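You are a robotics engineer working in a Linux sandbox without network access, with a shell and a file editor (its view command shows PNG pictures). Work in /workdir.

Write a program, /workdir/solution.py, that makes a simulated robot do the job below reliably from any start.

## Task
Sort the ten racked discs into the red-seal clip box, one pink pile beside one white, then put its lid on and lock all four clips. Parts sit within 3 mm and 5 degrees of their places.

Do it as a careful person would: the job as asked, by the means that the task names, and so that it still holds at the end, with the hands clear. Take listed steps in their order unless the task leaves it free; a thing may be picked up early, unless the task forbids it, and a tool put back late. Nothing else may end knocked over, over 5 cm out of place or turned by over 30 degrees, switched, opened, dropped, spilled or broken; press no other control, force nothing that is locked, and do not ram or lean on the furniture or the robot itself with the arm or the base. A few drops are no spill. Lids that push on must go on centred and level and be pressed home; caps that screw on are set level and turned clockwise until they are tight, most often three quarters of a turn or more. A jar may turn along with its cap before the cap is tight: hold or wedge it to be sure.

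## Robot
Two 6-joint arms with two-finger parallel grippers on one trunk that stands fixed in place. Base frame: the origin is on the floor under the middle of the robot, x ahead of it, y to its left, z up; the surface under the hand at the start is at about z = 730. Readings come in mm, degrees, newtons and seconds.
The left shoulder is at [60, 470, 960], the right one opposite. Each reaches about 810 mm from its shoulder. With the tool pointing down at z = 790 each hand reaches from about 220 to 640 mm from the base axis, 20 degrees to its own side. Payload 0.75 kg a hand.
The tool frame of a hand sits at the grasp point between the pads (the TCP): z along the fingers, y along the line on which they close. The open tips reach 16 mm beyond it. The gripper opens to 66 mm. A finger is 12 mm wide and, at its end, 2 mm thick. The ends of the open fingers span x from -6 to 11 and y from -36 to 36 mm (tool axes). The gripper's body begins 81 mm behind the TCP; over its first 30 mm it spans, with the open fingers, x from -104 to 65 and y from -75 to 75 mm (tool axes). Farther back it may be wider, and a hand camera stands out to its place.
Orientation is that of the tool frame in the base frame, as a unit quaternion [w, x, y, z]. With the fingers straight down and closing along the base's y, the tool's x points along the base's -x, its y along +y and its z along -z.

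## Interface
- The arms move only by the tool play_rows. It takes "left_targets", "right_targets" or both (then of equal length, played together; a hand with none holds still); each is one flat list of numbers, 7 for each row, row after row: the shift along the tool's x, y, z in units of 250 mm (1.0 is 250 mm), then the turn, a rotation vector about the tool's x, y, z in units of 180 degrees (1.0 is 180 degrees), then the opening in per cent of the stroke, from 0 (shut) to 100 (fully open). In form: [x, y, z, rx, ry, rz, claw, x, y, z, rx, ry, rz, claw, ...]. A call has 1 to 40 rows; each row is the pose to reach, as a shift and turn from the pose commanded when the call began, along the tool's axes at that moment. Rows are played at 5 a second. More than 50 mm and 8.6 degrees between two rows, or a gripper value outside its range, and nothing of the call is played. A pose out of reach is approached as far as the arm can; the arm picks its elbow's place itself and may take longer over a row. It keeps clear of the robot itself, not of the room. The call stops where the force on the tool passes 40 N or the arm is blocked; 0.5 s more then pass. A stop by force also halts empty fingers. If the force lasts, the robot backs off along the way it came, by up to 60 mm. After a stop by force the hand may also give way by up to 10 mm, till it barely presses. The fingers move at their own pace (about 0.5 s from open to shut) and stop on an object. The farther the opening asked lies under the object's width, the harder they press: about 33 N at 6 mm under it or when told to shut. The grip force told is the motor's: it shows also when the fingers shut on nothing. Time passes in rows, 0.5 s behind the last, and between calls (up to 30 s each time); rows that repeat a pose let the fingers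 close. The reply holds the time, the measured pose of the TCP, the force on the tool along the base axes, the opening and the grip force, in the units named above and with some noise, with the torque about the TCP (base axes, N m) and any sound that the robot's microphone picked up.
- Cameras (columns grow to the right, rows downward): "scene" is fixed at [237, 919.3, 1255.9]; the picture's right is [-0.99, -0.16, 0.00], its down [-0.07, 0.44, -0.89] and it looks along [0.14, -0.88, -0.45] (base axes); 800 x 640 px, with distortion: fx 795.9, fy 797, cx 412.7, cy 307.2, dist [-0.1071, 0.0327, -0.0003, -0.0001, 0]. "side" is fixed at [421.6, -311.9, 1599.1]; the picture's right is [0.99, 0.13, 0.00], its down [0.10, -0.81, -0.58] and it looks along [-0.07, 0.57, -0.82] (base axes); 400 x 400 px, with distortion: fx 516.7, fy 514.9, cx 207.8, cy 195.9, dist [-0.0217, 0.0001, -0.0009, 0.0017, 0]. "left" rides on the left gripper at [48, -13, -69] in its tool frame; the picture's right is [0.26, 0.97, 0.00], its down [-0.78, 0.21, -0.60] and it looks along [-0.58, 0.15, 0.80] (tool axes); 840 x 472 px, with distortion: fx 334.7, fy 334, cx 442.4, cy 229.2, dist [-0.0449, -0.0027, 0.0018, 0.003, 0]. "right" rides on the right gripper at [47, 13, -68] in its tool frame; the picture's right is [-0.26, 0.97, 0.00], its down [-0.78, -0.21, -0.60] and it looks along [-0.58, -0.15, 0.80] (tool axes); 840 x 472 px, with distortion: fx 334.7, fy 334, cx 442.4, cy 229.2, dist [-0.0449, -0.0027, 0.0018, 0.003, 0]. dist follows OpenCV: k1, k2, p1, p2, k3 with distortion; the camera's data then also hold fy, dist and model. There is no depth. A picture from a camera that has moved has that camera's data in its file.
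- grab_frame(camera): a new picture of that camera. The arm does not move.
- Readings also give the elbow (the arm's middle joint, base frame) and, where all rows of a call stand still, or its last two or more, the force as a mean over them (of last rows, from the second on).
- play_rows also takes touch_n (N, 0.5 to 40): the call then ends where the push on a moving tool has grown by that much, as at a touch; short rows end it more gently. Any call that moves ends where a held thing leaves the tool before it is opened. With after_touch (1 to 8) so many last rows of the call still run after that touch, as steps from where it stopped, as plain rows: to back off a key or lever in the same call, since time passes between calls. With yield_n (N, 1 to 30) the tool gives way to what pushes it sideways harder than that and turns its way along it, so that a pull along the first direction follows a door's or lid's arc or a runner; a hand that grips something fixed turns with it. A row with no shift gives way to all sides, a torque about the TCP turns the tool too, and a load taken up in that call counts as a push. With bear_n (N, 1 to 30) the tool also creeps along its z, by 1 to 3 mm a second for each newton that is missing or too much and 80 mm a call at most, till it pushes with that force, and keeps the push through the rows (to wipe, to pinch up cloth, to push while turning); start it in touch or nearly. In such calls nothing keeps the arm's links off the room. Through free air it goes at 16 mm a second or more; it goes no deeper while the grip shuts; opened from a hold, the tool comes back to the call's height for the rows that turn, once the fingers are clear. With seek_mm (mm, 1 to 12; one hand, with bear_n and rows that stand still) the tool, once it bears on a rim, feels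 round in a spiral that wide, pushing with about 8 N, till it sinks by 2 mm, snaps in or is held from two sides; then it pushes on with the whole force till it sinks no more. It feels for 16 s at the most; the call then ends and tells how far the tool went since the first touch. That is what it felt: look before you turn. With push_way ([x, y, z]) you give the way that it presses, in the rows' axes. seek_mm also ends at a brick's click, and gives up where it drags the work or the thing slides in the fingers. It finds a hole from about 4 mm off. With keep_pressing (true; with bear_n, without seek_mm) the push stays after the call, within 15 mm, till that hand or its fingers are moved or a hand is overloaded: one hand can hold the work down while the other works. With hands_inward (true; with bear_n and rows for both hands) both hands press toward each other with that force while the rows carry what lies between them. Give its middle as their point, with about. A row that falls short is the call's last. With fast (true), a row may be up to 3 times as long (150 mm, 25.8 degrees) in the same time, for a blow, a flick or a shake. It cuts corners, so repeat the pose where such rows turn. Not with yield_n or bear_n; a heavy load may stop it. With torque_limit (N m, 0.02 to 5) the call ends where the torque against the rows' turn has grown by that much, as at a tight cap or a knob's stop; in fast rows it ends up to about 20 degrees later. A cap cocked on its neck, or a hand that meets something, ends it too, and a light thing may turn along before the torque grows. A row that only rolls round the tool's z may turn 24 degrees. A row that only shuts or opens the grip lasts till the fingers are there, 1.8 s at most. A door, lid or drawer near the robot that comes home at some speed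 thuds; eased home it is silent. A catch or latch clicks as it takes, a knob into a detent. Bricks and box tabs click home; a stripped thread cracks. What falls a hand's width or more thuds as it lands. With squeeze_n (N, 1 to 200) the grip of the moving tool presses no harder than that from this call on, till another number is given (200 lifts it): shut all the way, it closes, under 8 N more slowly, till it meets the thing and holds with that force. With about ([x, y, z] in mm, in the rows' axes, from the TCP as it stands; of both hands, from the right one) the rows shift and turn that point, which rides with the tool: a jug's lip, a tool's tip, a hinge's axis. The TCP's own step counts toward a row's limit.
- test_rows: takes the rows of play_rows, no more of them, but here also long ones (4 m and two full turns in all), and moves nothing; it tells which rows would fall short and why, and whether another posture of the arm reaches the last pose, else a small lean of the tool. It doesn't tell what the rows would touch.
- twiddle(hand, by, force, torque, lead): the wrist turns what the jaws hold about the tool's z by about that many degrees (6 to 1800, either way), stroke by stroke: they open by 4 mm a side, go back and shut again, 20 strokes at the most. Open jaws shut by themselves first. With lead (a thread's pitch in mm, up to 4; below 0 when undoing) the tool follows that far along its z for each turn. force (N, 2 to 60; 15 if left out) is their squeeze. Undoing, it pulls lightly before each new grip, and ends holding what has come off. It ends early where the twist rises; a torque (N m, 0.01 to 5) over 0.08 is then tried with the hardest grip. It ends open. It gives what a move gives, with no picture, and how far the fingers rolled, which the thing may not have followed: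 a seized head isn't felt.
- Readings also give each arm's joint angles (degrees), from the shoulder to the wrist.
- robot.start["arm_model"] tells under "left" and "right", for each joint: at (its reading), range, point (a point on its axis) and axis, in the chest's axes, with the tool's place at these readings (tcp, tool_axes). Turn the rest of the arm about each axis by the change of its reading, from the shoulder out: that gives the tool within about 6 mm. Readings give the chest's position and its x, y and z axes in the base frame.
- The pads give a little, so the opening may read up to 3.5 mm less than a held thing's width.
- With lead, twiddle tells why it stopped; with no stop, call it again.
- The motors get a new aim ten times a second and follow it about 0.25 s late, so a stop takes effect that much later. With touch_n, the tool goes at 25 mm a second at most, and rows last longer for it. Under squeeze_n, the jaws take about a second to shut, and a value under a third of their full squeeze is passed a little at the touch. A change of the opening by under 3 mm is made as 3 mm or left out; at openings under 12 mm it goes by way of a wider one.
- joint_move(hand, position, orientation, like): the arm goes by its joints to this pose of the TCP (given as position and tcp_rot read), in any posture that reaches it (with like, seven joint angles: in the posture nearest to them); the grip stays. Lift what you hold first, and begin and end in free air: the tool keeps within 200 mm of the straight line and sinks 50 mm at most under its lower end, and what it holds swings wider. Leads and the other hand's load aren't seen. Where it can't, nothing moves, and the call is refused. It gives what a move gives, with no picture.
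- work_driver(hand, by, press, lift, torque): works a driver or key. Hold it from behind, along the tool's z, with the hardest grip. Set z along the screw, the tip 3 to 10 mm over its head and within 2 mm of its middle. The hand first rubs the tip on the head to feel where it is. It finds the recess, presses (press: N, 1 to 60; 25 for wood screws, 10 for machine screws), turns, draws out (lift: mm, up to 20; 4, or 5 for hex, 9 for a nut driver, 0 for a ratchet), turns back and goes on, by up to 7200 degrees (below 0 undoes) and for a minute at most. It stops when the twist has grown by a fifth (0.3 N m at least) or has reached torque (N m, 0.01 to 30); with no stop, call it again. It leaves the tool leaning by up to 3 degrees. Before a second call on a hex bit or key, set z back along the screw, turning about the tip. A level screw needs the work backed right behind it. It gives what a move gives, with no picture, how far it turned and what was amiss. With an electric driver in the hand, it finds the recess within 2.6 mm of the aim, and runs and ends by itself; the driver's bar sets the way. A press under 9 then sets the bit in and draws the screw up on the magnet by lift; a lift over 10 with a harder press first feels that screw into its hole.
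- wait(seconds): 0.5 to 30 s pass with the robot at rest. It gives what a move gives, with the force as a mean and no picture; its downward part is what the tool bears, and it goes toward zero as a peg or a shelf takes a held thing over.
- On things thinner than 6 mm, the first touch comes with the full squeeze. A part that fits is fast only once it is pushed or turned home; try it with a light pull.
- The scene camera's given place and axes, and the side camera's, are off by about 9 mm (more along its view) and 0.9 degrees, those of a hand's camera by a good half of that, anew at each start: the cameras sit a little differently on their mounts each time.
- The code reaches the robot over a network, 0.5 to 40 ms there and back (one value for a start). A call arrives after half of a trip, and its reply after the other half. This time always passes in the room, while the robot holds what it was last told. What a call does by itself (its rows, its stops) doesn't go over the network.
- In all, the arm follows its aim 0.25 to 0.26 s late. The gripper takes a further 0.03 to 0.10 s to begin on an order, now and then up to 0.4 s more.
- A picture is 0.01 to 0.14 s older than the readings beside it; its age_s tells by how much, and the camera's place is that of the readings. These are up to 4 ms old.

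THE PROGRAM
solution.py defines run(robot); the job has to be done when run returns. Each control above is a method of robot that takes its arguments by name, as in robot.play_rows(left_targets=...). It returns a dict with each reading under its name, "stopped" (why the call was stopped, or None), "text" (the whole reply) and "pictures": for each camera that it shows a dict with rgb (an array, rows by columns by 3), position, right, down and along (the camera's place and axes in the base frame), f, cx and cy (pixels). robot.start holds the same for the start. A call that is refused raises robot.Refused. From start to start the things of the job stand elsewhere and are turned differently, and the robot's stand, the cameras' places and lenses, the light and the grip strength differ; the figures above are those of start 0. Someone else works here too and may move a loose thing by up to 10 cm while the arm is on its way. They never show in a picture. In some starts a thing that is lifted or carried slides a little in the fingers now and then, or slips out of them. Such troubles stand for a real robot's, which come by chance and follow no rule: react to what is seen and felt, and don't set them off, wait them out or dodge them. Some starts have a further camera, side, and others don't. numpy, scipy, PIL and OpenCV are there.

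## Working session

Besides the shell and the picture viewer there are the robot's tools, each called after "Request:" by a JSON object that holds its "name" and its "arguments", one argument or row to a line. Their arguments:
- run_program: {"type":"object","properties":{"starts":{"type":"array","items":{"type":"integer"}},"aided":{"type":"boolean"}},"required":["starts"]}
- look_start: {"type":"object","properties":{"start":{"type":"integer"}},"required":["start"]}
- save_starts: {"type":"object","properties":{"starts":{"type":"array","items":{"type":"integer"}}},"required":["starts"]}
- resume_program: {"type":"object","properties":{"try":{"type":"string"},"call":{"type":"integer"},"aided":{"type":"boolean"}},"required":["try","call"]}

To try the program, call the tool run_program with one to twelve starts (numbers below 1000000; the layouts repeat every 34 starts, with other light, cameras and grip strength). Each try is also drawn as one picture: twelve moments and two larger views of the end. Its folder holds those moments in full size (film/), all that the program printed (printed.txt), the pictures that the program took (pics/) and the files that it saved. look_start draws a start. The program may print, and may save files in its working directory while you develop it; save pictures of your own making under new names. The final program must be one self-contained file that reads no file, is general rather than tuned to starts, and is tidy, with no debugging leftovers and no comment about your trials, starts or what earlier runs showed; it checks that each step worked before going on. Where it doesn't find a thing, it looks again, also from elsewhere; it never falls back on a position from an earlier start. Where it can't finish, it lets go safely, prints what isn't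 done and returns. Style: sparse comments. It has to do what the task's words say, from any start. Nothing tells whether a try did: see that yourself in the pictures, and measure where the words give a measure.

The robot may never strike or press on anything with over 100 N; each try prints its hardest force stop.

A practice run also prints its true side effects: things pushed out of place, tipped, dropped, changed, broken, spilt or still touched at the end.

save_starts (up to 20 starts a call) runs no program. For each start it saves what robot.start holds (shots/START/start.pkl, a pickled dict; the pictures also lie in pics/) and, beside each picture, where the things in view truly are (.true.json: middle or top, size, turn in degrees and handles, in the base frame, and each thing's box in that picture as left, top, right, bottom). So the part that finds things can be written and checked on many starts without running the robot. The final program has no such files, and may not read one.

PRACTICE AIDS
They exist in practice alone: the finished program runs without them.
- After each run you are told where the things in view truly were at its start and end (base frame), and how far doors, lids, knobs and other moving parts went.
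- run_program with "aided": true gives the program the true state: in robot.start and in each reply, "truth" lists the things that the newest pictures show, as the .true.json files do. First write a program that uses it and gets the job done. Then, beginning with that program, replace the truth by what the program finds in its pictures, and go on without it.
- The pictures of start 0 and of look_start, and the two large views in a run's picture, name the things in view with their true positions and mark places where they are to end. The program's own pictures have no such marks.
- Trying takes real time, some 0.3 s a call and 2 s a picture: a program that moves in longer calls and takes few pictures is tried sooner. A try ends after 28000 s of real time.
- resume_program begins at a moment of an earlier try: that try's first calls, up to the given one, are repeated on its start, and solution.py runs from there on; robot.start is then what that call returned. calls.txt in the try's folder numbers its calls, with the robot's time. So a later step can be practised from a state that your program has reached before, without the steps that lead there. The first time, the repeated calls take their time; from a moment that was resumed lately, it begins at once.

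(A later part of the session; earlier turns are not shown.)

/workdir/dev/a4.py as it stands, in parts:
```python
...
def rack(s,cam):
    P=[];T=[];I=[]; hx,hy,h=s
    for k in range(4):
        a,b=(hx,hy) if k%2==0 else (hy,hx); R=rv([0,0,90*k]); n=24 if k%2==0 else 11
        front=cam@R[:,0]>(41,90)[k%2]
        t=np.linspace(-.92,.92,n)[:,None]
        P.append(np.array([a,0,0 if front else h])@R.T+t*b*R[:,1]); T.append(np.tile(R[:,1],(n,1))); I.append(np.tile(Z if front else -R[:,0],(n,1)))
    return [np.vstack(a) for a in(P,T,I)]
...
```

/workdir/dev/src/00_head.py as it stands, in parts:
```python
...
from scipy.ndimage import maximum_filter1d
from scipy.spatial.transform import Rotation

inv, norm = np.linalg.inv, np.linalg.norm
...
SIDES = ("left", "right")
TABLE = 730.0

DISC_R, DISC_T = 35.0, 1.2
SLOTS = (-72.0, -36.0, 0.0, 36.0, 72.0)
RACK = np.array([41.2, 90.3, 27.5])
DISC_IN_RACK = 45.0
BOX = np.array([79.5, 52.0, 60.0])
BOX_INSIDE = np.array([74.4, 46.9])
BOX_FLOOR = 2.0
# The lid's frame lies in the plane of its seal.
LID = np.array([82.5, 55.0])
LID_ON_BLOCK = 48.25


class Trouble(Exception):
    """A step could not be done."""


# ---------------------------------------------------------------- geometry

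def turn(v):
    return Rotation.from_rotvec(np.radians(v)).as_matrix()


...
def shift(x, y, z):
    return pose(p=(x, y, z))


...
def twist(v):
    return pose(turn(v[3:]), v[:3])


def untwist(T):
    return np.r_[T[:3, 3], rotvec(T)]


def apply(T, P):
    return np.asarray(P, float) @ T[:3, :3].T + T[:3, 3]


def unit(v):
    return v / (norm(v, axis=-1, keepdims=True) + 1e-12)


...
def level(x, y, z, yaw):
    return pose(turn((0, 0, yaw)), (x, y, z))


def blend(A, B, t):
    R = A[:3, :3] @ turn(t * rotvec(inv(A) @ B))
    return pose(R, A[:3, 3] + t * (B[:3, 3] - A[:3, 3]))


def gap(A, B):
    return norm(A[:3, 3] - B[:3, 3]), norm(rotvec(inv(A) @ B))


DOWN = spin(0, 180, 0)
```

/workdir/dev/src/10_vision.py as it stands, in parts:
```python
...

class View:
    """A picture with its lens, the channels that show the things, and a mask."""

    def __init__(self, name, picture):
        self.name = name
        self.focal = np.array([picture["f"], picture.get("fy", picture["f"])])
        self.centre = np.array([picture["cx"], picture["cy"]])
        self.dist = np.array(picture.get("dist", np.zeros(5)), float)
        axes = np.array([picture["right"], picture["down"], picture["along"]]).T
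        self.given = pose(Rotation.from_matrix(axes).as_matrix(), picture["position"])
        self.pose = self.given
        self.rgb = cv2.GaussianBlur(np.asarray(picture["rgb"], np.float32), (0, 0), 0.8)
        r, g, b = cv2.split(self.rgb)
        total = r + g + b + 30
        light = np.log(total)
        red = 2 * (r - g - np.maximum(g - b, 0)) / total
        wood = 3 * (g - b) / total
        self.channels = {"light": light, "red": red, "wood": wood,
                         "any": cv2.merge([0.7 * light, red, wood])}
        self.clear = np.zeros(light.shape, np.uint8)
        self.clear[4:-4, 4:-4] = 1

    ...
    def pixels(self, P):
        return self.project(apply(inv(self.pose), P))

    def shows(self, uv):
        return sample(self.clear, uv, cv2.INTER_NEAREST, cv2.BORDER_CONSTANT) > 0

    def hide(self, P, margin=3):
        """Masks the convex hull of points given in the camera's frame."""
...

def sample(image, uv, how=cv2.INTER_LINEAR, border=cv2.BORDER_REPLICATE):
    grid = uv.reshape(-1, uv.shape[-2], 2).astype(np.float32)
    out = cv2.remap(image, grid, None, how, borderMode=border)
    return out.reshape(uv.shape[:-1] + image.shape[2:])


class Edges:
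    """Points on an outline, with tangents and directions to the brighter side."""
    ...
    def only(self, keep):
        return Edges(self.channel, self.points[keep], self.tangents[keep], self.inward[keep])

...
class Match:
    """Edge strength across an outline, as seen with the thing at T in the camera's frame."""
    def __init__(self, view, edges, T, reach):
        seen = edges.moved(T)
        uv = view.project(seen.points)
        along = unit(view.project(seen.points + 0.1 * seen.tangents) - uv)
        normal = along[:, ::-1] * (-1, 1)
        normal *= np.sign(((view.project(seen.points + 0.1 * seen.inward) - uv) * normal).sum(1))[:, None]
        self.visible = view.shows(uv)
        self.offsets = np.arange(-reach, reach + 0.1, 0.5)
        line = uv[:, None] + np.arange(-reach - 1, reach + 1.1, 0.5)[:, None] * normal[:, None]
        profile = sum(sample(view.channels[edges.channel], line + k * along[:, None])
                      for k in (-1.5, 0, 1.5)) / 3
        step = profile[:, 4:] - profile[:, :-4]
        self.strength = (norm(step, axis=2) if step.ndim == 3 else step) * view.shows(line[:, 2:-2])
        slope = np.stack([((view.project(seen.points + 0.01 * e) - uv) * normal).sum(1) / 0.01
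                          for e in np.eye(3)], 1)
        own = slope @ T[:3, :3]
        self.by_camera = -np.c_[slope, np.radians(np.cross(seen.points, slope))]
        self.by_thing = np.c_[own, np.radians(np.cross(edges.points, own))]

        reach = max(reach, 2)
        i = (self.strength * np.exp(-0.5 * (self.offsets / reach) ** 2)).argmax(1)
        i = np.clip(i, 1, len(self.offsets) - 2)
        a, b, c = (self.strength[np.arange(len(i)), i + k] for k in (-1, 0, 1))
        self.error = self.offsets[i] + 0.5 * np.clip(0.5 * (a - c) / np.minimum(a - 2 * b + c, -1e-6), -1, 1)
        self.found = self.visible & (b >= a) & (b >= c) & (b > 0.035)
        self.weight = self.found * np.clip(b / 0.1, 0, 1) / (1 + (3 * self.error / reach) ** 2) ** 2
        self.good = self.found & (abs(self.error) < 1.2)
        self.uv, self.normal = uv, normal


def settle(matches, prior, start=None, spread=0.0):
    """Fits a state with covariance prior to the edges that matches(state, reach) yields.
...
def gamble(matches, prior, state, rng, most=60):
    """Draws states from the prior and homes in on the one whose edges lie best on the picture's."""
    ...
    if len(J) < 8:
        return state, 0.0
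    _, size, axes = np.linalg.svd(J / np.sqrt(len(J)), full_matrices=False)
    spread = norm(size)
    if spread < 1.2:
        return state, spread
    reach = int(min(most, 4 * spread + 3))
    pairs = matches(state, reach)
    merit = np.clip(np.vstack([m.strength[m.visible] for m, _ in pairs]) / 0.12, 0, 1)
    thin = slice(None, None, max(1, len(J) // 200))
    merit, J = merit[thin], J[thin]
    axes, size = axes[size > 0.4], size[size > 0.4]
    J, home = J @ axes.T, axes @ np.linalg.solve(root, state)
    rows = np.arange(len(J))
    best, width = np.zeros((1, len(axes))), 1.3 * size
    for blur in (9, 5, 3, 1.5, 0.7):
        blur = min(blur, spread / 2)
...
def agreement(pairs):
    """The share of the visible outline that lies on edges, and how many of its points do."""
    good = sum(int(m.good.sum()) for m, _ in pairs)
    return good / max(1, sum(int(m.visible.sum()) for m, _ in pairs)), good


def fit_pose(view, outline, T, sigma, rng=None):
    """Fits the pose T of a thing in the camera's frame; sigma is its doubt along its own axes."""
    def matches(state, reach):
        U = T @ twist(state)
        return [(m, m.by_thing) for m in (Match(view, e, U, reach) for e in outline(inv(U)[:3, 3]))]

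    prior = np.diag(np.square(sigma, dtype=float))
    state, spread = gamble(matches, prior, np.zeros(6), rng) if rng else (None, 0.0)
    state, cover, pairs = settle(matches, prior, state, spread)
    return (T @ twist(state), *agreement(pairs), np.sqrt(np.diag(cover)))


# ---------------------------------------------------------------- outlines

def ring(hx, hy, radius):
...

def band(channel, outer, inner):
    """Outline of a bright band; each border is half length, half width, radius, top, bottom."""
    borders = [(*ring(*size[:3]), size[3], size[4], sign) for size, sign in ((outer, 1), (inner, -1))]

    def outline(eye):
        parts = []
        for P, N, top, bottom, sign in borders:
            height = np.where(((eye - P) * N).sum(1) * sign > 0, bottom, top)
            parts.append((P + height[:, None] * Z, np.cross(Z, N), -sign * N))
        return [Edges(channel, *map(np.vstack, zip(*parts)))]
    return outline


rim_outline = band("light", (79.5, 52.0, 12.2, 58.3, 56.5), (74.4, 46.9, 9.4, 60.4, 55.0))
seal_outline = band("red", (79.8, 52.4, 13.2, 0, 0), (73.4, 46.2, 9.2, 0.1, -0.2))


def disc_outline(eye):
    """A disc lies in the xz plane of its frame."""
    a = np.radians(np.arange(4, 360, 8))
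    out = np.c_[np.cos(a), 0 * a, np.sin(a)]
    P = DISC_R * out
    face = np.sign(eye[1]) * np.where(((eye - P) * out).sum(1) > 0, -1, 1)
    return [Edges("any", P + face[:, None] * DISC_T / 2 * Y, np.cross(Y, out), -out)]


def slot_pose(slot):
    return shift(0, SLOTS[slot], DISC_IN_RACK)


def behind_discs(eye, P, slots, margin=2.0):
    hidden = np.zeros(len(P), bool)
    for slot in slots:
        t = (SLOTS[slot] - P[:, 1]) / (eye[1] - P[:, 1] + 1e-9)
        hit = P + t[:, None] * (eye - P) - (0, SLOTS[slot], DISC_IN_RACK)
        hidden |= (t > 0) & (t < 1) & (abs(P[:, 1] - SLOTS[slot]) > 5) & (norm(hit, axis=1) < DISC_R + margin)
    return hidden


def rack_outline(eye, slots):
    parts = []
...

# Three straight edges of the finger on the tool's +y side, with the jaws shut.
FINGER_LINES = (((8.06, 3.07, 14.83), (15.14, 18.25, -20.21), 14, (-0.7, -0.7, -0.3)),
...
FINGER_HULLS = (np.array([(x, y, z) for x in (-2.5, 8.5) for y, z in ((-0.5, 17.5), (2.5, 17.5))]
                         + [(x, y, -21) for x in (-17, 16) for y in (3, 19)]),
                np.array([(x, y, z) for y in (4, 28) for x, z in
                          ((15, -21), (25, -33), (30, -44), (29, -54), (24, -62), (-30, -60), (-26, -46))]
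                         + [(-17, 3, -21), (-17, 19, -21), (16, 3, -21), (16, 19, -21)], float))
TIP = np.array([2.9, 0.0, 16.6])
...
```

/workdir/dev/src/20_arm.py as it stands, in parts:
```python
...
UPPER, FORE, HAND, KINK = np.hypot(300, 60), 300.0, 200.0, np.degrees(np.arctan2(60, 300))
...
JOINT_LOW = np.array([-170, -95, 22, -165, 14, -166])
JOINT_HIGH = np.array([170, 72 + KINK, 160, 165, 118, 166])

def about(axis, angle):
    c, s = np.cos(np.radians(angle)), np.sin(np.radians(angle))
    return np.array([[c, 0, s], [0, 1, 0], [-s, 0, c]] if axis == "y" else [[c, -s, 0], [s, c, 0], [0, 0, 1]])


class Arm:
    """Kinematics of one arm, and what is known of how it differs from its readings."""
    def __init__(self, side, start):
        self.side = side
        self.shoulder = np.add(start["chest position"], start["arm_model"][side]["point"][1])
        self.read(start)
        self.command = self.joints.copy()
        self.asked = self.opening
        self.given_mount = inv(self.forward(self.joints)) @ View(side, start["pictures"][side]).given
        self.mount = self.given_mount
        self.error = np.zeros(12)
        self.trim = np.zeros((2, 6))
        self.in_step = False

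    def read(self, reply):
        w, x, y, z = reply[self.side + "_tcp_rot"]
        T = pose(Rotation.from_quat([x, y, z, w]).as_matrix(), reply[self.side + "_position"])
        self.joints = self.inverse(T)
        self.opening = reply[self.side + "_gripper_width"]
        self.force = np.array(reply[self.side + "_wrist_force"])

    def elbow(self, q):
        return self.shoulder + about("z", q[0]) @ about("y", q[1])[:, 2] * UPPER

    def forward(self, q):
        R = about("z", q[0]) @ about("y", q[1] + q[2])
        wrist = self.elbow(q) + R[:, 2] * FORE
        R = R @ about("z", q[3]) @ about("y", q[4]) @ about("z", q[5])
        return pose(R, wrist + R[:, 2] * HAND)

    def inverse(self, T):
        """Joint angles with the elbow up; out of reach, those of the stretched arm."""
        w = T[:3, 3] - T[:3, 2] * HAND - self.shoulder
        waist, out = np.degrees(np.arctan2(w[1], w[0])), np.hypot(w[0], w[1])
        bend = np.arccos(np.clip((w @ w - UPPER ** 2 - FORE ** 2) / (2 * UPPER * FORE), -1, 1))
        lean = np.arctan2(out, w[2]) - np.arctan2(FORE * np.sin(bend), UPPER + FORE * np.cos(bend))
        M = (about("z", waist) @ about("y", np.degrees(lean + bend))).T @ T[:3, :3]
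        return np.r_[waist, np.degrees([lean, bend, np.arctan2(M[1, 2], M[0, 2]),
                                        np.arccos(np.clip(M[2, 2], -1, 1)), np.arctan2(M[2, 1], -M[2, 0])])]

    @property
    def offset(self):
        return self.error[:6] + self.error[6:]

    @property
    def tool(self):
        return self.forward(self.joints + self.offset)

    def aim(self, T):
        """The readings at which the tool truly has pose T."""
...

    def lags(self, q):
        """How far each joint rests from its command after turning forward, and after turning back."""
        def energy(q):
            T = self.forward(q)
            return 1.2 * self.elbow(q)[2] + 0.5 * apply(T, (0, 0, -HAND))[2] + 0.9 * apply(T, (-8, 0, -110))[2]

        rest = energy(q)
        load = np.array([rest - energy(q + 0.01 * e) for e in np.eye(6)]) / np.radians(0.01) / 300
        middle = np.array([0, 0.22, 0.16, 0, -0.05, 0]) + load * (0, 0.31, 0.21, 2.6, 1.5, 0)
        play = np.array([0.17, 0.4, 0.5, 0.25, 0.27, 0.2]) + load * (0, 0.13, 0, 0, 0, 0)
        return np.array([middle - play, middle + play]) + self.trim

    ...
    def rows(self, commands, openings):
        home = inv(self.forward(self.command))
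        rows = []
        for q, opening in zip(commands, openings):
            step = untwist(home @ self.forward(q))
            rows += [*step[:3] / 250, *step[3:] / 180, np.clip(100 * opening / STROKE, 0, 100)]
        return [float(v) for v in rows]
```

View /workdir/dev/m.png

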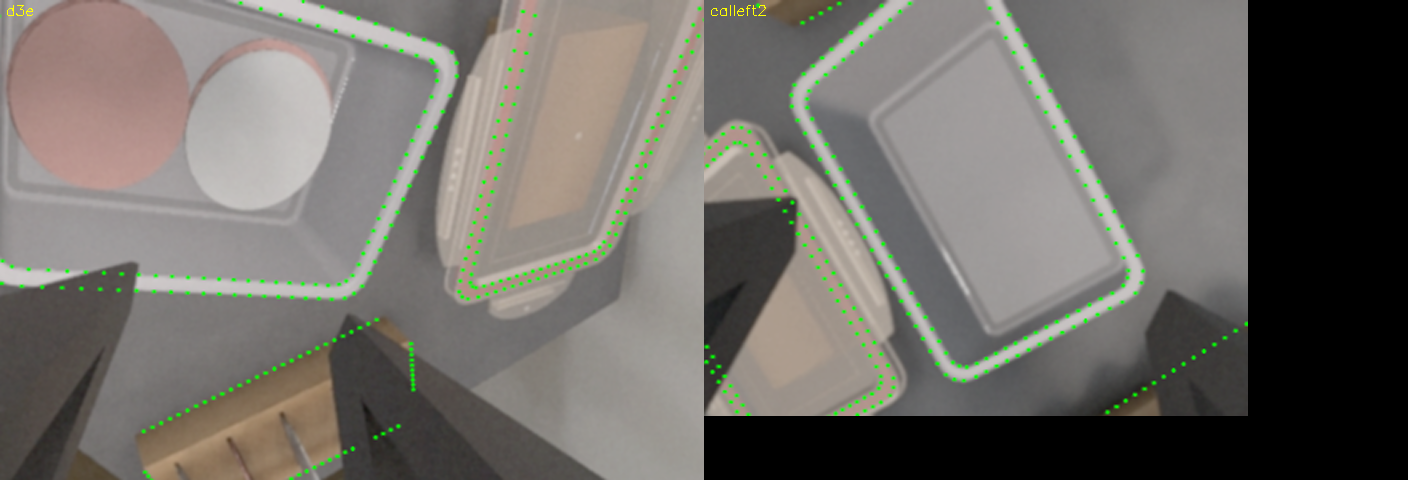

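```bash
cd /workdir; mkdir -p dev/old; cp -r dev/src dev/old/src1; cp dev/aid.py dev/old/
python3 - <<'EOF'
p='dev/src/00_head.py'; s=open(p).read()
s=s.replace("from scipy.spatial.transform","from scipy.spatial import ConvexHull\nfrom scipy.spatial.transform")
s=s[:s.index("TABLE = 730.0")]+'''TABLE = 730.0
BENCH_EDGE, BENCH_TOP = 185.0, 835.0

DISC_R, DISC_T, DISC_PITCH = 35.0, 1.2, 1.5
SLOTS = (-72.0, -36.0, 0.0, 36.0, 72.0)
RACK = np.array([41.2, 90.3, 27.5])
DISC_IN_RACK = 45.0
BOX = np.array([79.5, 52.0, 60.0])
BOX_FLOOR = 2.2
PILE_X = 36.2
# The lid's frame lies in the plane of its seal.
LID = np.array([82.5, 55.0])
LID_ON_BLOCK, LID_ON_BOX = 48.25, 63.6
BLOCK = np.array([45.0, 25.0, 45.0])
HINGE = np.array([83.0, 54.4])
FLAP_HALF, FLAP_LENGTH = (27.5, 45.0), 21.0


'''+s[s.index("class Trouble"):]
s=s.replace('''def blend(''','''def adjoint(T):
    """Turns a small motion of a frame into that of a frame which sits at T in it."""
    back, A = T[:3, :3].T, np.zeros((6, 6))
    A[:3, :3] = A[3:, 3:] = back
    A[:3, 3:] = back @ np.radians(np.cross(np.eye(3), T[:3, 3])).T
    return A


def blend(''')
s=s.replace('''DOWN = spin''','''def grid(*axes):
    return np.stack(np.meshgrid(*axes, indexing="ij"), -1).reshape(-1, len(axes)).astype(float)


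def circle(radius, count):
    a = np.radians((np.arange(count) + 0.5) * 360 / count)
    return radius * np.c_[np.cos(a), 0 * a, np.sin(a)]


DOWN = spin''')
open(p,'w').write(s)

p='dev/src/10_vision.py'; s=open(p).read()
s=s.replace('''        self.clear = np.zeros(light''','''        self.floor = {name: 0.012 + 2.5 * grain(self.channels[name]) for name in ("light", "red", "wood")}
        self.floor["any"] = 1.2 * self.floor["light"]
        self.clear = np.zeros(light''')
s=s.replace('''def sample(''','''def grain(image):
    image = cv2.blur(image, (1, 4))
    return 1.48 * float(np.median(abs(image[::3, 2:] - image[::3, :-2])))


def sample(''')
s=s.replace('''        line = uv[:, None] + np.arange(-reach - 1, reach + 1.1, 0.5)[:, None] * normal[:, None]
''','''        scale = view.focal[0] / max(np.median(seen.points[:, 2]), 1)
        k = int(np.clip(round(2 * SOFTNESS[edges.channel] * scale), 2, 5))
        line = uv[:, None] + np.arange(-2 * reach - k, 2 * reach + k + 1)[:, None] * normal[:, None] / 2
''')
s=s.replace('''line + k * along[:, None])
                      for k in (-1.5, 0, 1.5)) / 3
        step = profile[:, 4:] - profile[:, :-4]
        self.strength = (norm(step, axis=2) if step.ndim == 3 else step) * view.shows(line[:, 2:-2])
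''','''line + t * along[:, None])
                      for t in (-1.5, 0, 1.5)) / 3
        step = (profile[:, 2 * k:] - profile[:, :-2 * k]) / view.floor[edges.channel]
        self.strength = (norm(step, axis=2) if step.ndim == 3 else step) * view.shows(line[:, k:-k])
''')
s=s.replace("(b > 0.035)","(b > 1)").replace("np.clip(b / 0.1, 0, 1)","np.clip(b / 2.5, 0, 1)").replace("for m, _ in pairs]) / 0.12, 0, 1)","for m, _ in pairs]) / 3, 0, 1)")
s=s.replace("self.strength[np.arange(len(i)), i + k] for k in (-1, 0, 1)","self.strength[np.arange(len(i)), i + j] for j in (-1, 0, 1)")
s=s.replace('''        self.good = self.found & (abs(self.error) < 1.2)
        self.uv, self.normal = uv, normal
''','''        self.good = self.found & (abs(self.error) < 0.7 + 0.25 * k)
        self.lengthwise = abs(edges.tangents[:, 0]) > 0.7
        self.normal = normal
''')
s=s.replace('''class View:''','''SOFTNESS = {"light": 0.4, "red": 1.2, "wood": 1.0, "any": 0.4}


class View:''')
a=s.index("def fit_pose"); b=s.index("# ---------------------------------------------------------------- outlines"); s=s[:a]+s[b:]
a=s.index("def band"); b=s.index("# Three straight edges")
s=s[:a]+'''def band(channel, outer, inner):
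    """Outline of a bright band; each border is half length, half width, radius, top, bottom."""
    borders = [(*ring(*size[:3]), size[3], size[4], sign) for size, sign in ((outer, 1), (inner, -1))]

    def outline(eye):
        parts = []
        for P, N, top, bottom, sign in borders:
            height = np.where(((eye - P) * N).sum(1) * sign > 0, bottom, top)
            parts.append((P + height[:, None] * Z, np.cross(Z, N), -sign * N))
        return Edges(channel, *map(np.vstack, zip(*parts)))
    return outline


def disc_outline(eye):
    """A disc lies in the xz plane of its frame."""
    out = circle(1, 60)
    P = DISC_R * out
    face = np.sign(eye[1]) * np.where(((eye - P) * out).sum(1) > 0, -1, 1)
    return Edges("any", P + face[:, None] * DISC_T / 2 * Y, np.cross(Y, out), -out)


def rack_outline(eye):
    parts = []
    for k in range(4):
        a, b = RACK[:2] if k % 2 == 0 else RACK[1::-1]
        out, along, _ = turn((0, 0, 90 * k)).T
        near = eye @ out > a
        t = np.linspace(-0.92, 0.92, 32 if k % 2 == 0 else 20)[:, None]
        parts.append((a * out + t * b * along + (0 if near else RACK[2]) * Z,
                      0 * t + along, 0 * t + (Z if near else -out)))
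    return Edges("wood", *map(np.vstack, zip(*parts)))


OUTLINES = {"box": band("light", (79.5, 52.0, 12.2, 58.3, 56.5), (74.4, 46.9, 9.4, 60.4, 55.0)),
            "lid": band("red", (79.8, 52.4, 13.2, 0, 0), (73.4, 46.2, 9.2, 0.1, -0.2)),
            "disc": disc_outline, "rack": rack_outline}


def crossing(T, axis, eye, P):
    """Where the sight lines from P to the eye cross a plane of the frame T, if they do."""
    eye, P = apply(inv(T), eye), apply(inv(T), P)
    t = P[:, axis] / (P[:, axis] - eye[axis] + 1e-9)
    between = (t > 0) & (t < 1) & (abs(P[:, axis]) > 3)
    return np.where(between[:, None], P + t[:, None] * (eye - P), 1e4)


def behind_disc(T, eye, P):
    return norm(crossing(T, 1, eye, P), axis=1) < DISC_R + 2


def behind_lid(T, eye, P):
    hit = abs(crossing(T, 2, eye, P)[:, :2])
    return ((hit < LID + 3).all(1) | (hit < (HINGE[0] + FLAP_LENGTH + 2, FLAP_HALF[0] + 2)).all(1)
            | (hit < (FLAP_HALF[1] + 2, HINGE[1] + FLAP_LENGTH + 2)).all(1))


'''+s[b:]
open(p,'w').write(s)

p='dev/src/20_arm.py'; s=open(p).read()
s=s.replace('''

def about(''','''JOINT_MIDDLE = np.array([0, 30, 90, 0, 60, 0])
STIFFNESS = np.array([67, 250, 230, 30, 50, 8.0])
# Errors of the readings: joint offsets, joint gains, a shift of the tool, and a rest that varies with posture.
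REST_DOUBT = np.array([0.07, 0.06, 0.07, 0.14, 0.14, 0.14])
ARM_DOUBT = np.r_[1.8, 1.2, 1.5, 3.5, 4.0, 3.0, [0.7] * 6, 0.7, 0.7, 3.0, REST_DOUBT]


def about(''')
s=s.replace('''        self.mount = self.given_mount
        self.error = np.zeros(12)
''','''        self.error = np.zeros(len(ARM_DOUBT))
''')
a=s.index("    @property\n    def offset"); b=s.index("    def lags")
s=s[:a]+'''    def true_joints(self, q, error):
        return q + error[:6] + error[6:12] * np.radians(q - JOINT_MIDDLE) + error[15:]

    def true_pose(self, q):
        return self.forward(self.true_joints(q, self.error)) @ shift(*self.error[12:15])

    @property
    def pose(self):
        return self.true_pose(self.joints)

    def locate(self, change):
        """The tool's true pose with a change to the errors, and how it varies with them."""
        error = self.error + change
        q, end = self.true_joints(self.joints, error), shift(*error[12:15])
        T = self.forward(q) @ end
        J = np.array([untwist(inv(T) @ self.forward(q + 0.01 * e) @ end) / 0.01 for e in np.eye(6)]).T
        return T, np.c_[J, J * np.radians(self.joints - JOINT_MIDDLE), np.eye(6, 3), J]

    def aim(self, T):
        """The readings at which the tool truly has pose T."""
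        q = wanted = self.inverse(T @ shift(*-self.error[12:15]))
        for _ in range(2):
            q = q + wanted - self.true_joints(q, self.error)
        return q

    def reaches(self, q):
        return bool((q > JOINT_LOW).all() and (q < JOINT_HIGH).all())

    def lean(self, q, point, force):
        """What to add to the command so that a point of the tool presses with this force."""
        at = apply(self.forward(q), point)
        J = np.array([apply(self.forward(q + 0.01 * e), point) - at for e in np.eye(6)]) / np.radians(10)
        return np.degrees(J @ force / STIFFNESS)

'''+s[b:]
open(p,'w').write(s)
EOF
cat > dev/src/30_world.py <<'EOF'


# ------------------------------------------------------------------- world

RESTING = np.array([1, 1, 0.01, 0.01, 0.01, 0.6])
FACE = np.vstack([circle(r, n) for r, n in ((8, 5), (16, 10), (23, 14), (29, 18))])


class Thing:
    """Something whose pose is tracked, relative to the base, to a tool or to another thing."""

    def __init__(self, kind):
        self.kind = kind
        self.parent = self.local = None
        self.height = TABLE + (LID_ON_BLOCK if kind == "lid" else 0)
        self.share, self.count, self.visible = 0.0, 0, 0
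        self.tracked = True

    @property
    def pose(self):
        return self.local if self.parent is None else self.parent.pose @ self.local


class Disc:
    """One of the ten discs, with the colour seen on it so far."""

    def __init__(self, rack, slot):
        self.rack, self.seat = rack, shift(0, slot, DISC_IN_RACK)
        self.red = self.weight = 0.0

    @property
    def colour(self):
        return "pink" if self.red > 0.1 * self.weight else "white"


class World:
    """A Kalman filter over the arms' errors, the cameras and the things."""

    def __init__(self, arms):
        self.arms = arms
        self.racks = [Thing("rack"), Thing("rack")]
        self.box, self.lid = Thing("box"), Thing("lid")
        self.disc = Thing("disc")
        self.piles = {"pink": Thing("disc"), "white": Thing("disc")}
        self.things = [*self.racks, self.box, self.lid, self.disc, *self.piles.values()]
        self.cameras = {name: Thing("camera") for name in (*SIDES, "scene", "side")}
        self.racked = [Disc(rack, slot) for rack in self.racks for slot in SLOTS]
        self.current = None
        self.block_pose = None
        self.wall = 530.0
        self.rng = np.random.default_rng(0)
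        self.block, first = {}, 0
        for key in [*arms.values(), *self.cameras.values(), *self.things]:
            self.block[key] = slice(first, first + (len(ARM_DOUBT) if isinstance(key, Arm) else 6))
            first = self.block[key].stop
        self.cover = np.zeros((first, first))
        for side, arm in arms.items():
            self.doubt(arm, ARM_DOUBT)
            self.place(self.cameras[side], arm.given_mount, np.zeros(6), arm)

    def doubt(self, key, sigma):
        self.cover[self.block[key], self.block[key]] += np.diag(np.square(sigma))

    def place(self, thing, local, sigma=np.zeros(6), parent=None):
        thing.local, thing.parent = local, parent
        self.cover[self.block[thing]] = self.cover[:, self.block[thing]] = 0
        self.doubt(thing, sigma)

    def travelled(self, arm, angles):
        """The part of a joint's error that varies with posture is forgotten as the joint turns."""
        keep = np.exp(-abs(angles) / 25)
        fade = np.ones(len(self.cover))
        fade[self.block[arm]][15:] = keep
        self.cover *= np.outer(fade, fade)
        self.doubt(arm, np.r_[np.zeros(15), REST_DOUBT * np.sqrt(1 - keep ** 2)])
        arm.error[15:] *= keep

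    def frame(self, key, state, known):
        """The pose of a tool or thing at this state, and its change with the state."""
        if key not in known:
            block, slope = self.block[key], np.zeros((6, len(state)))
            if isinstance(key, Arm):
                T, slope[:, block] = key.locate(state[block])
            else:
                T, slope[:, block] = key.local @ twist(state[block]), np.eye(6)
                if key.parent is not None:
                    above, moves = self.frame(key.parent, state, known)
                    T, slope = above @ T, slope + adjoint(T) @ moves
            known[key] = T, slope
        return known[key]

    def predict(self, view):
        camera = self.cameras[view.name]
        if camera.local is None:
            self.place(camera, view.given, (6, 6, 12, 0.7, 0.7, 0.7))
        view.pose = camera.pose

    def standing(self):
        """The discs outside the box whose places are known, with their poses."""
        found = [(d, d.rack.pose @ d.seat) for d in self.racked
                 if d.rack.local is not None and d is not self.current]
        return found + [(self.current, self.disc.pose)] if self.current else found

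    def hidden(self, eye, P, thing=None):
        hidden = np.zeros(len(P), bool)
        for _, T in self.standing():
            hidden |= behind_disc(T, eye, P)
        if isinstance(self.lid.parent, Arm) and thing is not self.lid:
            hidden |= behind_lid(self.lid.pose, eye, P)
        return hidden

    def outline(self, view, thing):
        T, eye = thing.pose, view.pose[:3, 3]
        edges = OUTLINES[thing.kind](apply(inv(T), eye))
        P = apply(T, edges.points)
        hidden = self.hidden(eye, P, thing)
        if thing.parent in self.racks:
            hidden |= P[:, 2] < TABLE + RACK[2] + 3
        return edges.only(~hidden)

    def fit(self, view, things, guess=True):
        """Fits the state to a picture, and notes for each thing how well it agrees."""
        outlines = {thing: self.outline(view, thing) for thing in things}
        outlines = {thing: edges for thing, edges in outlines.items() if len(edges.points)}
        for thing in things:
            thing.share, thing.count, thing.visible = 0.0, 0, 0

        def matches(state, reach):
            known, pairs = {}, []
            camera, slope = self.frame(self.cameras[view.name], state, known)
            for thing, edges in outlines.items():
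                T, moves = self.frame(thing, state, known)
                match = Match(view, edges, inv(camera) @ T, reach)
                pairs.append((match, match.by_camera @ slope + match.by_thing @ moves))
            return pairs

        zero = np.zeros(len(self.cover))
        if not outlines:
            return zero, self.cover
        state, spread = gamble(matches, self.cover, zero, self.rng) if guess else (zero, 9)
        tries = [settle(matches, self.cover, state, spread)]
        for _ in range(3 if spread > 10 else 0):
            if agreement(tries[-1][2])[0] > 0.75:
                break
            again = gamble(matches, self.cover, tries[-1][0] * self.rng.integers(2), self.rng)[0]
            tries.append(settle(matches, self.cover, again, spread))
        state, cover, pairs = max(tries, key=lambda t: agreement(t[2])[1])
        for thing, (match, _) in zip(outlines, pairs):
            thing.count, thing.visible = int(match.good.sum()), int(match.visible.sum())
            thing.share = thing.count / max(thing.visible, 1)
            # A thing that has slid along one of its sides still fits that side.
            for side in () if thing.kind == "disc" else (match.lengthwise, ~match.lengthwise):
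                if (match.visible & side).sum() >= 10:
                    thing.share = min(thing.share, 1.8 * match.good[match.visible & side].mean())
        return state, cover

    def update(self, view, things=None):
        """Takes in a picture. Things that do not lie on its edges are left out; returns the others."""
        things = [t for t in things or self.things if t.local is not None and t.tracked]
        for thing in things:
            if thing.parent is None:
                self.doubt(thing, 0.12 * RESTING)
        while things:
            state, cover = self.fit(view, things)
            bad = [t for t in things if t.share < 0.45 and t.count]
            if not bad:
                self.accept(state, cover)
                break
            things.remove(min(bad, key=lambda t: t.share))
        self.predict(view)
        seen = [t for t in things if t.count >= (10 if t.kind == "disc" else 16)]
        self.read_colours(view, seen)
        return seen

    def accept(self, state, cover):
        self.cover = (cover + cover.T) / 2
        for key, block in self.block.items():
            if isinstance(key, Arm):
                key.error += state[block]
            elif key.local is not None:
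                key.local = key.local @ twist(state[block])

    def read_colours(self, view, seen):
        eye, red = view.pose[:3, 3], view.channels["red"]
        grey = np.median(red[::4, ::4])
        for disc, T in self.standing():
            if (self.disc if disc is self.current else disc.rack) not in seen:
                continue
            P = apply(T, FACE)
            uv = view.pixels(P)
            keep = view.shows(uv) & ~self.hidden(eye, P) & (P[:, 2] > TABLE + RACK[2] + 6)
            distance = norm(eye - T[:3, 3])
            width = 2 * DISC_R * view.focal[0] * abs((eye - T[:3, 3]) @ T[:3, 1]) / distance ** 2
            if keep.sum() >= 6 and width > 9:
                weight = keep.mean() * min(width, 40)
                disc.red += weight * np.clip(np.median(sample(red, uv[keep])) - grey, -0.05, 0.25)
                disc.weight += weight

    def find(self, view, thing, near=None):
        """Looks for a thing all over the table, or round a place. Returns whether it was found."""
        before, best = (thing.local, self.cover.copy()), None
        for T in candidates(view, thing, near):
            if any(overlap(thing.kind, T, t) for t in self.things[:4] if t is not thing):
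                continue
            self.place(thing, T, (60, 60, 0.3, 0.1, 0.1, 20))
            state, cover = self.fit(view, [thing], guess=False)
            enough = thing.share > 0.55 and thing.count >= (36 if thing.kind == "rack" else 55)
            if enough and (best is None or thing.count * thing.share > best[0]):
                best = (thing.count * thing.share, T, state, cover)
        if best is None:
            thing.local, self.cover = before
            return False
        thing.local = best[1]
        self.accept(*best[2:])
        self.predict(view)
        return True


def overlap(kind, T, other):
    """Whether a thing at T would lie well inside another."""
    if other.local is None or other.parent is not None or not other.tracked:
        return False
    size = {"rack": RACK[:2], "box": BOX[:2], "lid": LID}
    inner = grid((-0.7, -0.35, 0, 0.35, 0.7), (-0.7, 0, 0.7), (0,)) * (*size[kind], 1)
    return bool((abs(apply(inv(other.pose) @ T, inner)[:, :2]) < size[other.kind] - 5).all(1).any())


def candidates(view, thing, near=None, count=6):
    """The poses at which the thing's rectangle best fits the picture as laid out on the table."""
    cell = 2.0
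    middle, half = ((430, 110), 235) if near is None else (near[:2], 125)
    axis = (np.arange(2 * half + 1) - half) * cell
    gx, gy = np.meshgrid(axis, axis)
    channel, heights, size = {"rack": ("wood", (0, RACK[2]), RACK[:2]), "box": ("light", (57.5,), (77, 49.5)),
                              "lid": ("red", (0,), (76.6, 49.3))}[thing.kind]
    layers = []
    for z in heights:
        uv = view.pixels(np.stack([gx + middle[0], gy + middle[1], 0 * gx + thing.height + z], -1))
        layer = cv2.GaussianBlur(sample(view.channels[channel], uv), (0, 0), 0.7)
        layers.append(np.where(view.shows(uv), layer / view.floor[channel], np.nan).astype(np.float32))
    peaks = []
    for yaw in range(0, 180, 3):
        R = about("z", yaw)[:2, :2]
        warp = np.c_[R, half - R @ (half, half)]
        maps = [cv2.warpAffine(m, warp, m.shape, flags=cv2.INTER_LINEAR | cv2.WARP_INVERSE_MAP,
                               borderValue=np.nan) for m in layers]
        eye = R.T @ (view.pose[:2, 3] - middle)
        score = 0
        for k, sign in itertools.product((0, 1), (1, -1)):
            if thing.kind == "rack":
                low, high = (np.roll(m, 2 * sign, 1 - k) - np.roll(m, -2 * sign, 1 - k) for m in maps)
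                edge = np.where((eye[k] - (gx, gy)[k]) * sign > 0, low, high) / 6
            else:
                edge = (maps[0] - np.maximum(np.roll(maps[0], 3, 1 - k), np.roll(maps[0], -3, 1 - k))) / 2
            edge = np.nan_to_num(np.clip(edge, -0.3, 1))
            length = int(2 * (size[1 - k] - 8) / cell) | 1
            line = cv2.blur(edge, (1, length) if k == 0 else (length, 1))
            line = cv2.dilate(line, np.ones((1, 3) if k == 0 else (3, 1)))
            score = score + np.roll(line, -sign * round(size[k] / cell), 1 - k)
        for _ in range(3):
            row, col = np.unravel_index(score.argmax(), score.shape)
            peaks.append((score[row, col], *(R @ (axis[col], axis[row]) + middle), yaw))
            score[max(row - 12, 0):row + 13, max(col - 12, 0):col + 13] = -9
    kept = []
    for _, x, y, yaw in sorted(peaks, reverse=True):
        again = any(np.hypot(x - a, y - b) < 20 and abs((yaw - c + 90) % 180 - 90) < 20 for a, b, c in kept)
        if 180 < x < 720 and not again and len(kept) < count:
            kept.append((x, y, yaw))
    return [level(x, y, thing.height, yaw) for x, y, yaw in kept]


def table_edge(views, lid):
    """Where the dark table meets the light wall behind the lid, or None."""
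    xs, ys, slopes = np.arange(-30, 240, 2.0), np.arange(-380, 381, 8.0), np.arange(-0.05, 0.051, 0.01)
    score = np.zeros((len(slopes), len(xs) - 4))
    for view, (i, slope) in itertools.product(views, enumerate(slopes)):
        P = grid(xs, ys, (0,))
        P += (*lid[:2, 3], TABLE) + slope * P[:, 1:2] * X
        uv = view.pixels(P).reshape(len(xs), -1, 2)
        clear = view.shows(uv) & ~behind_lid(lid, view.pose[:3, 3], P).reshape(len(xs), -1)
        light = sample(view.channels["light"], uv)
        score[i] += (np.clip(light[4:] - light[:-4], -0.3, 0.3) * clear[4:] * clear[:-4]).sum(1)
    score = np.where(xs[2:-2] > 45, score, 0)
    return lid[0, 3] + xs[2 + score.max(0).argmax()] if score.max() > 4 else None
EOF
cat > dev/src/40_plan.py <<'EOF'


# ---------------------------------------------------------------- planning

class Solid:
    """A convex part that rides with the tool, and the extra room it should be given."""

    def __init__(self, points, room):
        hull = ConvexHull(points)
        self.points, self.room = hull.points[hull.vertices], room
        self.planes = np.unique(hull.equations.round(4), axis=0)

    def distance(self, P):
        return (P @ self.planes[:, :3].T + self.planes[:, 3]).max(1).min()


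FINGER = [Solid(FINGER_HULLS[0], 0), Solid(np.vstack([FINGER_HULLS[1], grid((-28, 24), (2, 30), (-81,))]), 1)]
PALM = [Solid(grid((-22, 22), (-75, 75), (-111, -81)), 6),
        Solid(grid((-38, 38), (-36, 36), (-235, -111)), 6),
        Solid(np.vstack([grid((-125, -90), (-23, 23), (-150, -93)), grid((-20,), (-23, 23), (-150, -110))]), 6),
        Solid(grid((20, 68), (-30, 30), (-100, -62)), 4)]
LID_SHAPE = np.vstack([grid((-1, 1), (-1, 1), (-7.5, 3)) * (*half, 1) for half in
                       (LID, (HINGE[0] + FLAP_LENGTH, FLAP_HALF[0]), (FLAP_HALF[1], HINGE[1] + FLAP_LENGTH))])
DISC_SHAPE = np.vstack([circle(DISC_R, 12) + Y, circle(DISC_R, 12) - Y])


def border(hx, hy, z, step):
    xs, ys = (np.linspace(-h, h, int(2 * h / step) + 2) for h in (hx, hy))
    return np.vstack([grid(xs, (-hy, hy), (z,)), grid((-hx, hx), ys, (z,))])


CLOUDS = {"rack": np.vstack([border(RACK[0] - d, RACK[1], RACK[2], 9) for d in (0, 20)]),
          "box": np.vstack([border(79, 51.5, 60, 5), border(74.4, 46.9, 60, 4), border(73.8, 46.3, 42, 9)]),
          "lid": np.vstack([border(*LID, 3, 7), border(HINGE[0] + FLAP_LENGTH, FLAP_HALF[0] - 8, 3, 9),
                            border(FLAP_HALF[1] - 10, HINGE[1] + FLAP_LENGTH, 3, 9)]),
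          "block": border(*BLOCK, 7),
          "disc": np.vstack([circle(DISC_R, 40), circle(22, 14)])}


class Room:
    """What a hand must keep clear of, as the world stands now."""

    def __init__(self, world, skip=(), held=None):
        clouds = [grid((BENCH_EDGE,), np.arange(-500, 600, 10), (BENCH_TOP,))]
        clouds += [apply(t.pose, CLOUDS[t.kind]) for t in world.things[:4]
                   if t.local is not None and not isinstance(t.parent, Arm) and t not in skip]
        clouds += [apply(T, CLOUDS["disc"]) for disc, T in world.standing()
                   if disc is not world.current or not isinstance(world.disc.parent, Arm)]
        if world.block_pose is not None:
            clouds.append(apply(world.block_pose, CLOUDS["block"]))
        self.points, self.wall = np.vstack(clouds), world.wall
        self.load = []
        if held is not None:
            self.load = [Solid(apply(held.local, LID_SHAPE if held.kind == "lid" else DISC_SHAPE), 0)]

    def clearance(self, T, opening):
        P = apply(inv(T), self.points)
        P = np.vstack([P[norm(P - (0, 0, -60), axis=1) < 230], (0, 0, 999)])
        least = np.inf
        for solids, sign, out in ((PALM + self.load, 1, 0), (FINGER, 1, opening / 2), (FINGER, -1, opening / 2)):
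            mirror = np.array([1, sign, 1])
            for solid in solids:
                x, _, z = apply(T, (solid.points + out * Y) * mirror).T
                fixed = min((z - TABLE).min(), self.wall - x.max() - 3, np.maximum(x - BENCH_EDGE, z - BENCH_TOP).min())
                least = min(least, min(fixed, solid.distance(P * mirror - out * Y)) - solid.room)
        return least


def strain(arm, q):
    """How awkward a posture is, and how far it lies from the present one."""
    near_limit = np.maximum(14 - np.minimum(q - JOINT_LOW, JOINT_HIGH - q), 0).sum()
    return 0.5 * near_limit + 0.02 * abs(q[3]) + 0.01 * abs(q[5]) + 0.008 * abs(q - arm.joints).sum()


def choose(arm, room, options, opening, need=2.0, ample=10.0):
    """The best of (cost, poses, plan) options that the arm reaches with room to spare: (cost, plan) or None."""
    ranked = []
    for cost, poses, plan in options:
        postures = []
        for T in poses:
            postures.append(arm.aim(T))
            if not arm.reaches(postures[-1]):
                break
        else:
            if abs(np.diff(postures, axis=0)).max(initial=0) < 60:
                ranked.append((cost + max(strain(arm, q) for q in postures), poses, plan))
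    best = None
    for cost, poses, plan in sorted(ranked, key=lambda option: option[0]):
        if best and cost >= best[0]:
            break
        clearance = np.inf
        for T in poses:
            clearance = min(clearance, room.clearance(T, opening))
            if clearance < need:
                break
        cost += 10 * max(ample - clearance, 0) / (ample - need)
        if clearance >= need and (best is None or cost < best[0]):
            best = cost, plan
    return best


def joint_path(arm, a, b, step=36.0):
    middle = arm.forward((a + b) / 2)
    length, angle = np.add(gap(arm.forward(a), middle), gap(middle, arm.forward(b)))
    n = int(max(2, np.ceil(length / step), np.ceil(angle / 6.5), np.ceil(abs(b - a).max() / 9)))
    return [a + (b - a) * i / n for i in range(1, n + 1)]


def raised(arm, q, height):
    T = arm.forward(q)
    inward = unit((arm.shoulder - T[:3, 3]) * (1, 1, 0))
    return np.clip(arm.inverse(shift(*height * (Z + 0.4 * inward)) @ T), JOINT_LOW, JOINT_HIGH)


def route(arm, room, goal, opening):
    """A path of readings to the goal, as low and direct as leaves room on the way."""
    start = arm.joints
    ends = [room.clearance(arm.true_pose(q), opening) for q in (start, goal)]
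    best = None
    for first, last in ((0, 0), (40, 0), (0, 40), (40, 40), (90, 40), (40, 90), (90, 90), (150, 150), (230, 230)):
        stations = [start] + [raised(arm, q, h) for q, h in ((start, first), (goal, last)) if h] + [goal]
        path = [q for a, b in zip(stations, stations[1:]) for q in joint_path(arm, a, b)]
        spare = min(room.clearance(arm.true_pose(q), opening)
                    - min(24, ends[0] - 2 + 2 * (i + 1), ends[1] - 2 + 2 * (len(path) - 1 - i))
                    for i, q in enumerate(path))
        if spare >= 0:
            return path
        if best is None or spare > best[0]:
            best = spare, path
    if best[0] < -14:
        raise Trouble("no clear way for the arm")
    return best[1]


def sighting(R, mount, target, distance, angle=20):
    """The tool's pose, turned by R, at which its camera has the target near the fingertips' side."""
    ray = np.array([-np.sin(np.radians(angle)), 0, np.cos(np.radians(angle))])
    return pose(R, target - R @ (mount[:3, 3] * (1, 0, 1) + distance * ray))
EOF
cat > dev/src/50_robot.py <<'EOF'


# ------------------------------------------------------- moving and looking

class Body:
    """Moves the arms and takes pictures, keeping the world estimate up to date."""

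    def __init__(self, robot):
        self.robot = robot
        self.arms = {side: Arm(side, robot.start) for side in SIDES}
        self.world = World(self.arms)
        self.fixed = [name for name in ("scene", "side") if name in robot.start["pictures"]]
        self.parked = set()
        self.clicks = 0

    def take(self, reply):
        self.clicks += reply["text"].count("click")
        for arm in self.arms.values():
            before = arm.joints
            arm.read(reply)
            self.world.travelled(arm, arm.joints - before)

    def send(self, arm, commands, openings, **options):
        """Plays joint commands; raises Trouble if the arm was stopped."""
        self.parked.discard(arm)
        reply = self.robot.play_rows(**{arm.side + "_targets": arm.rows(commands, openings)}, **options)
        self.take(reply)
        arm.command, arm.asked = commands[-1], openings[-1]
        if reply["stopped"]:
            arm.command, arm.in_step = arm.joints - arm.lags(arm.joints).mean(0), False
            raise Trouble(f"the {arm.side} arm was stopped: {reply['stopped']}")

    def resync(self, arm):
        """In free air, gives an absolute command, so that later rows start from a known pose."""
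        command = arm.joints - arm.lags(arm.joints).mean(0)
        T = arm.forward(command)
        x, y, z, w = Rotation.from_matrix(T[:3, :3]).as_quat().tolist()
        try:
            self.take(self.robot.joint_move(hand=arm.side, position=T[:3, 3].tolist(), orientation=[w, x, y, z]))
        except self.robot.Refused:
            return
        arm.command, arm.in_step = command, True

    def follow(self, arm, path, opening=None, rest=1):
        """Leads an arm along a path of readings."""
        commands = arm.commands(path)
        commands = dense(arm, [arm.command] + commands) + commands[-1:] * rest
        for i in range(0, len(commands), 40):
            part = commands[i:i + 40]
            self.send(arm, part, [arm.asked if opening is None else opening] * len(part))

    def straight(self, arm, *goals, step=12.0, **options):
        """Moves the tool straight through true poses, step mm a row."""
        path = []
        for start, goal in zip((arm.pose, *goals), goals):
            length, angle = gap(start, goal)
            n = int(max(1, np.ceil(length / step), np.ceil(angle / min(6, step / 2))))
            path += [arm.aim(blend(start, goal, i / n)) for i in range(1, n + 1)]
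        if any(abs(b - a).max() > 35 or b[2] < 5 for a, b in zip([arm.joints] + path, path)):
            raise Trouble("a straight move is out of the arm's reach")
        self.follow(arm, path, **options)

    def nudge(self, arm, goal, within=0.6, tries=3):
        """Brings the tool to a true pose nearby, in free air, learning the joints' lag on the way."""
        for _ in range(tries):
            before, wanted = arm.joints, arm.aim(goal)
            if norm(apply(arm.pose, TIP) - apply(goal, TIP)) < within and gap(arm.pose, goal)[1] < 0.6:
                return
            self.straight(arm, goal, step=6, rest=2)
            miss = np.clip(arm.joints - wanted, -0.6, 0.6) * (abs(wanted - before) > 0.03)
            share = np.where(wanted > before, [[0.8], [0.2]], [[0.2], [0.8]])
            arm.trim = np.clip(arm.trim + share * miss, -1.2, 1.2)

    def grip(self, arm, opening, rows=3):
        self.send(arm, [arm.command] * rows, [opening] * rows)

    def held(self, arm):
        return next((t for t in (self.world.disc, self.world.lid) if t.parent is arm), None)

    def room(self, arm, skip=()):
        return Room(self.world, skip, self.held(arm))

    def travel(self, arm, goal, opening=None):
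        """Takes the tool to a true pose round whatever is in the way, the other arm parked."""
        for other in self.arms.values():
            if other is not arm:
                self.park(other)
        self.go(arm, goal, opening)

    def go(self, arm, goal, opening=None):
        if not arm.in_step:
            self.resync(arm)
        wide = max(arm.opening, opening or 0)
        path = route(arm, self.room(arm), arm.aim(goal), wide)
        last = path[-1] - path[-2]
        self.follow(arm, path[:-1] + [path[-1] - share * last for share in (0.4, 0.12, 0)], opening, rest=2)

    def park(self, arm):
        if arm not in self.parked:
            self.go(arm, shift(250, arm.shoulder[1], 1080) @ DOWN)
            self.parked.add(arm)

    def picture(self, name):
        view = View(name, self.robot.grab_frame(camera=name)["pictures"][name])
        if name in SIDES:
            self.arms[name].joints = self.arms[name].inverse(view.given @ inv(self.arms[name].given_mount))
        self.world.predict(view)
        for arm in self.arms.values():
            to_camera = inv(view.pose) @ arm.pose
            for hull, sign in itertools.product(FINGER_HULLS, (1, -1)):
                view.hide(apply(to_camera, (hull + arm.opening / 2 * Y) * (1, sign, 1)))
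            if arm.side != name:
                for solid in PALM:
                    view.hide(apply(to_camera, solid.points))
                joints = (arm.shoulder - 100 * Z, arm.shoulder, arm.elbow(arm.joints), apply(arm.pose, -HAND * Z))
                for ends in zip(joints, joints[1:]):
                    view.hide(apply(inv(view.pose), np.vstack([end + grid(*[(-35, 35)] * 3) for end in ends])))
        return view


def dense(arm, commands):
    """Fills in commands so that no row is too long; the first is left out."""
    out = []
    for a, b in zip(commands, commands[1:]):
        length, angle = gap(arm.forward(a), arm.forward(b))
        n = int(max(1, np.ceil(length / 44), np.ceil(angle / 7.8)))
        out += [b] if n == 1 else dense(arm, [a + (b - a) * i / n for i in range(n + 1)])
    return out
EOF
```

```text
(no output)
```

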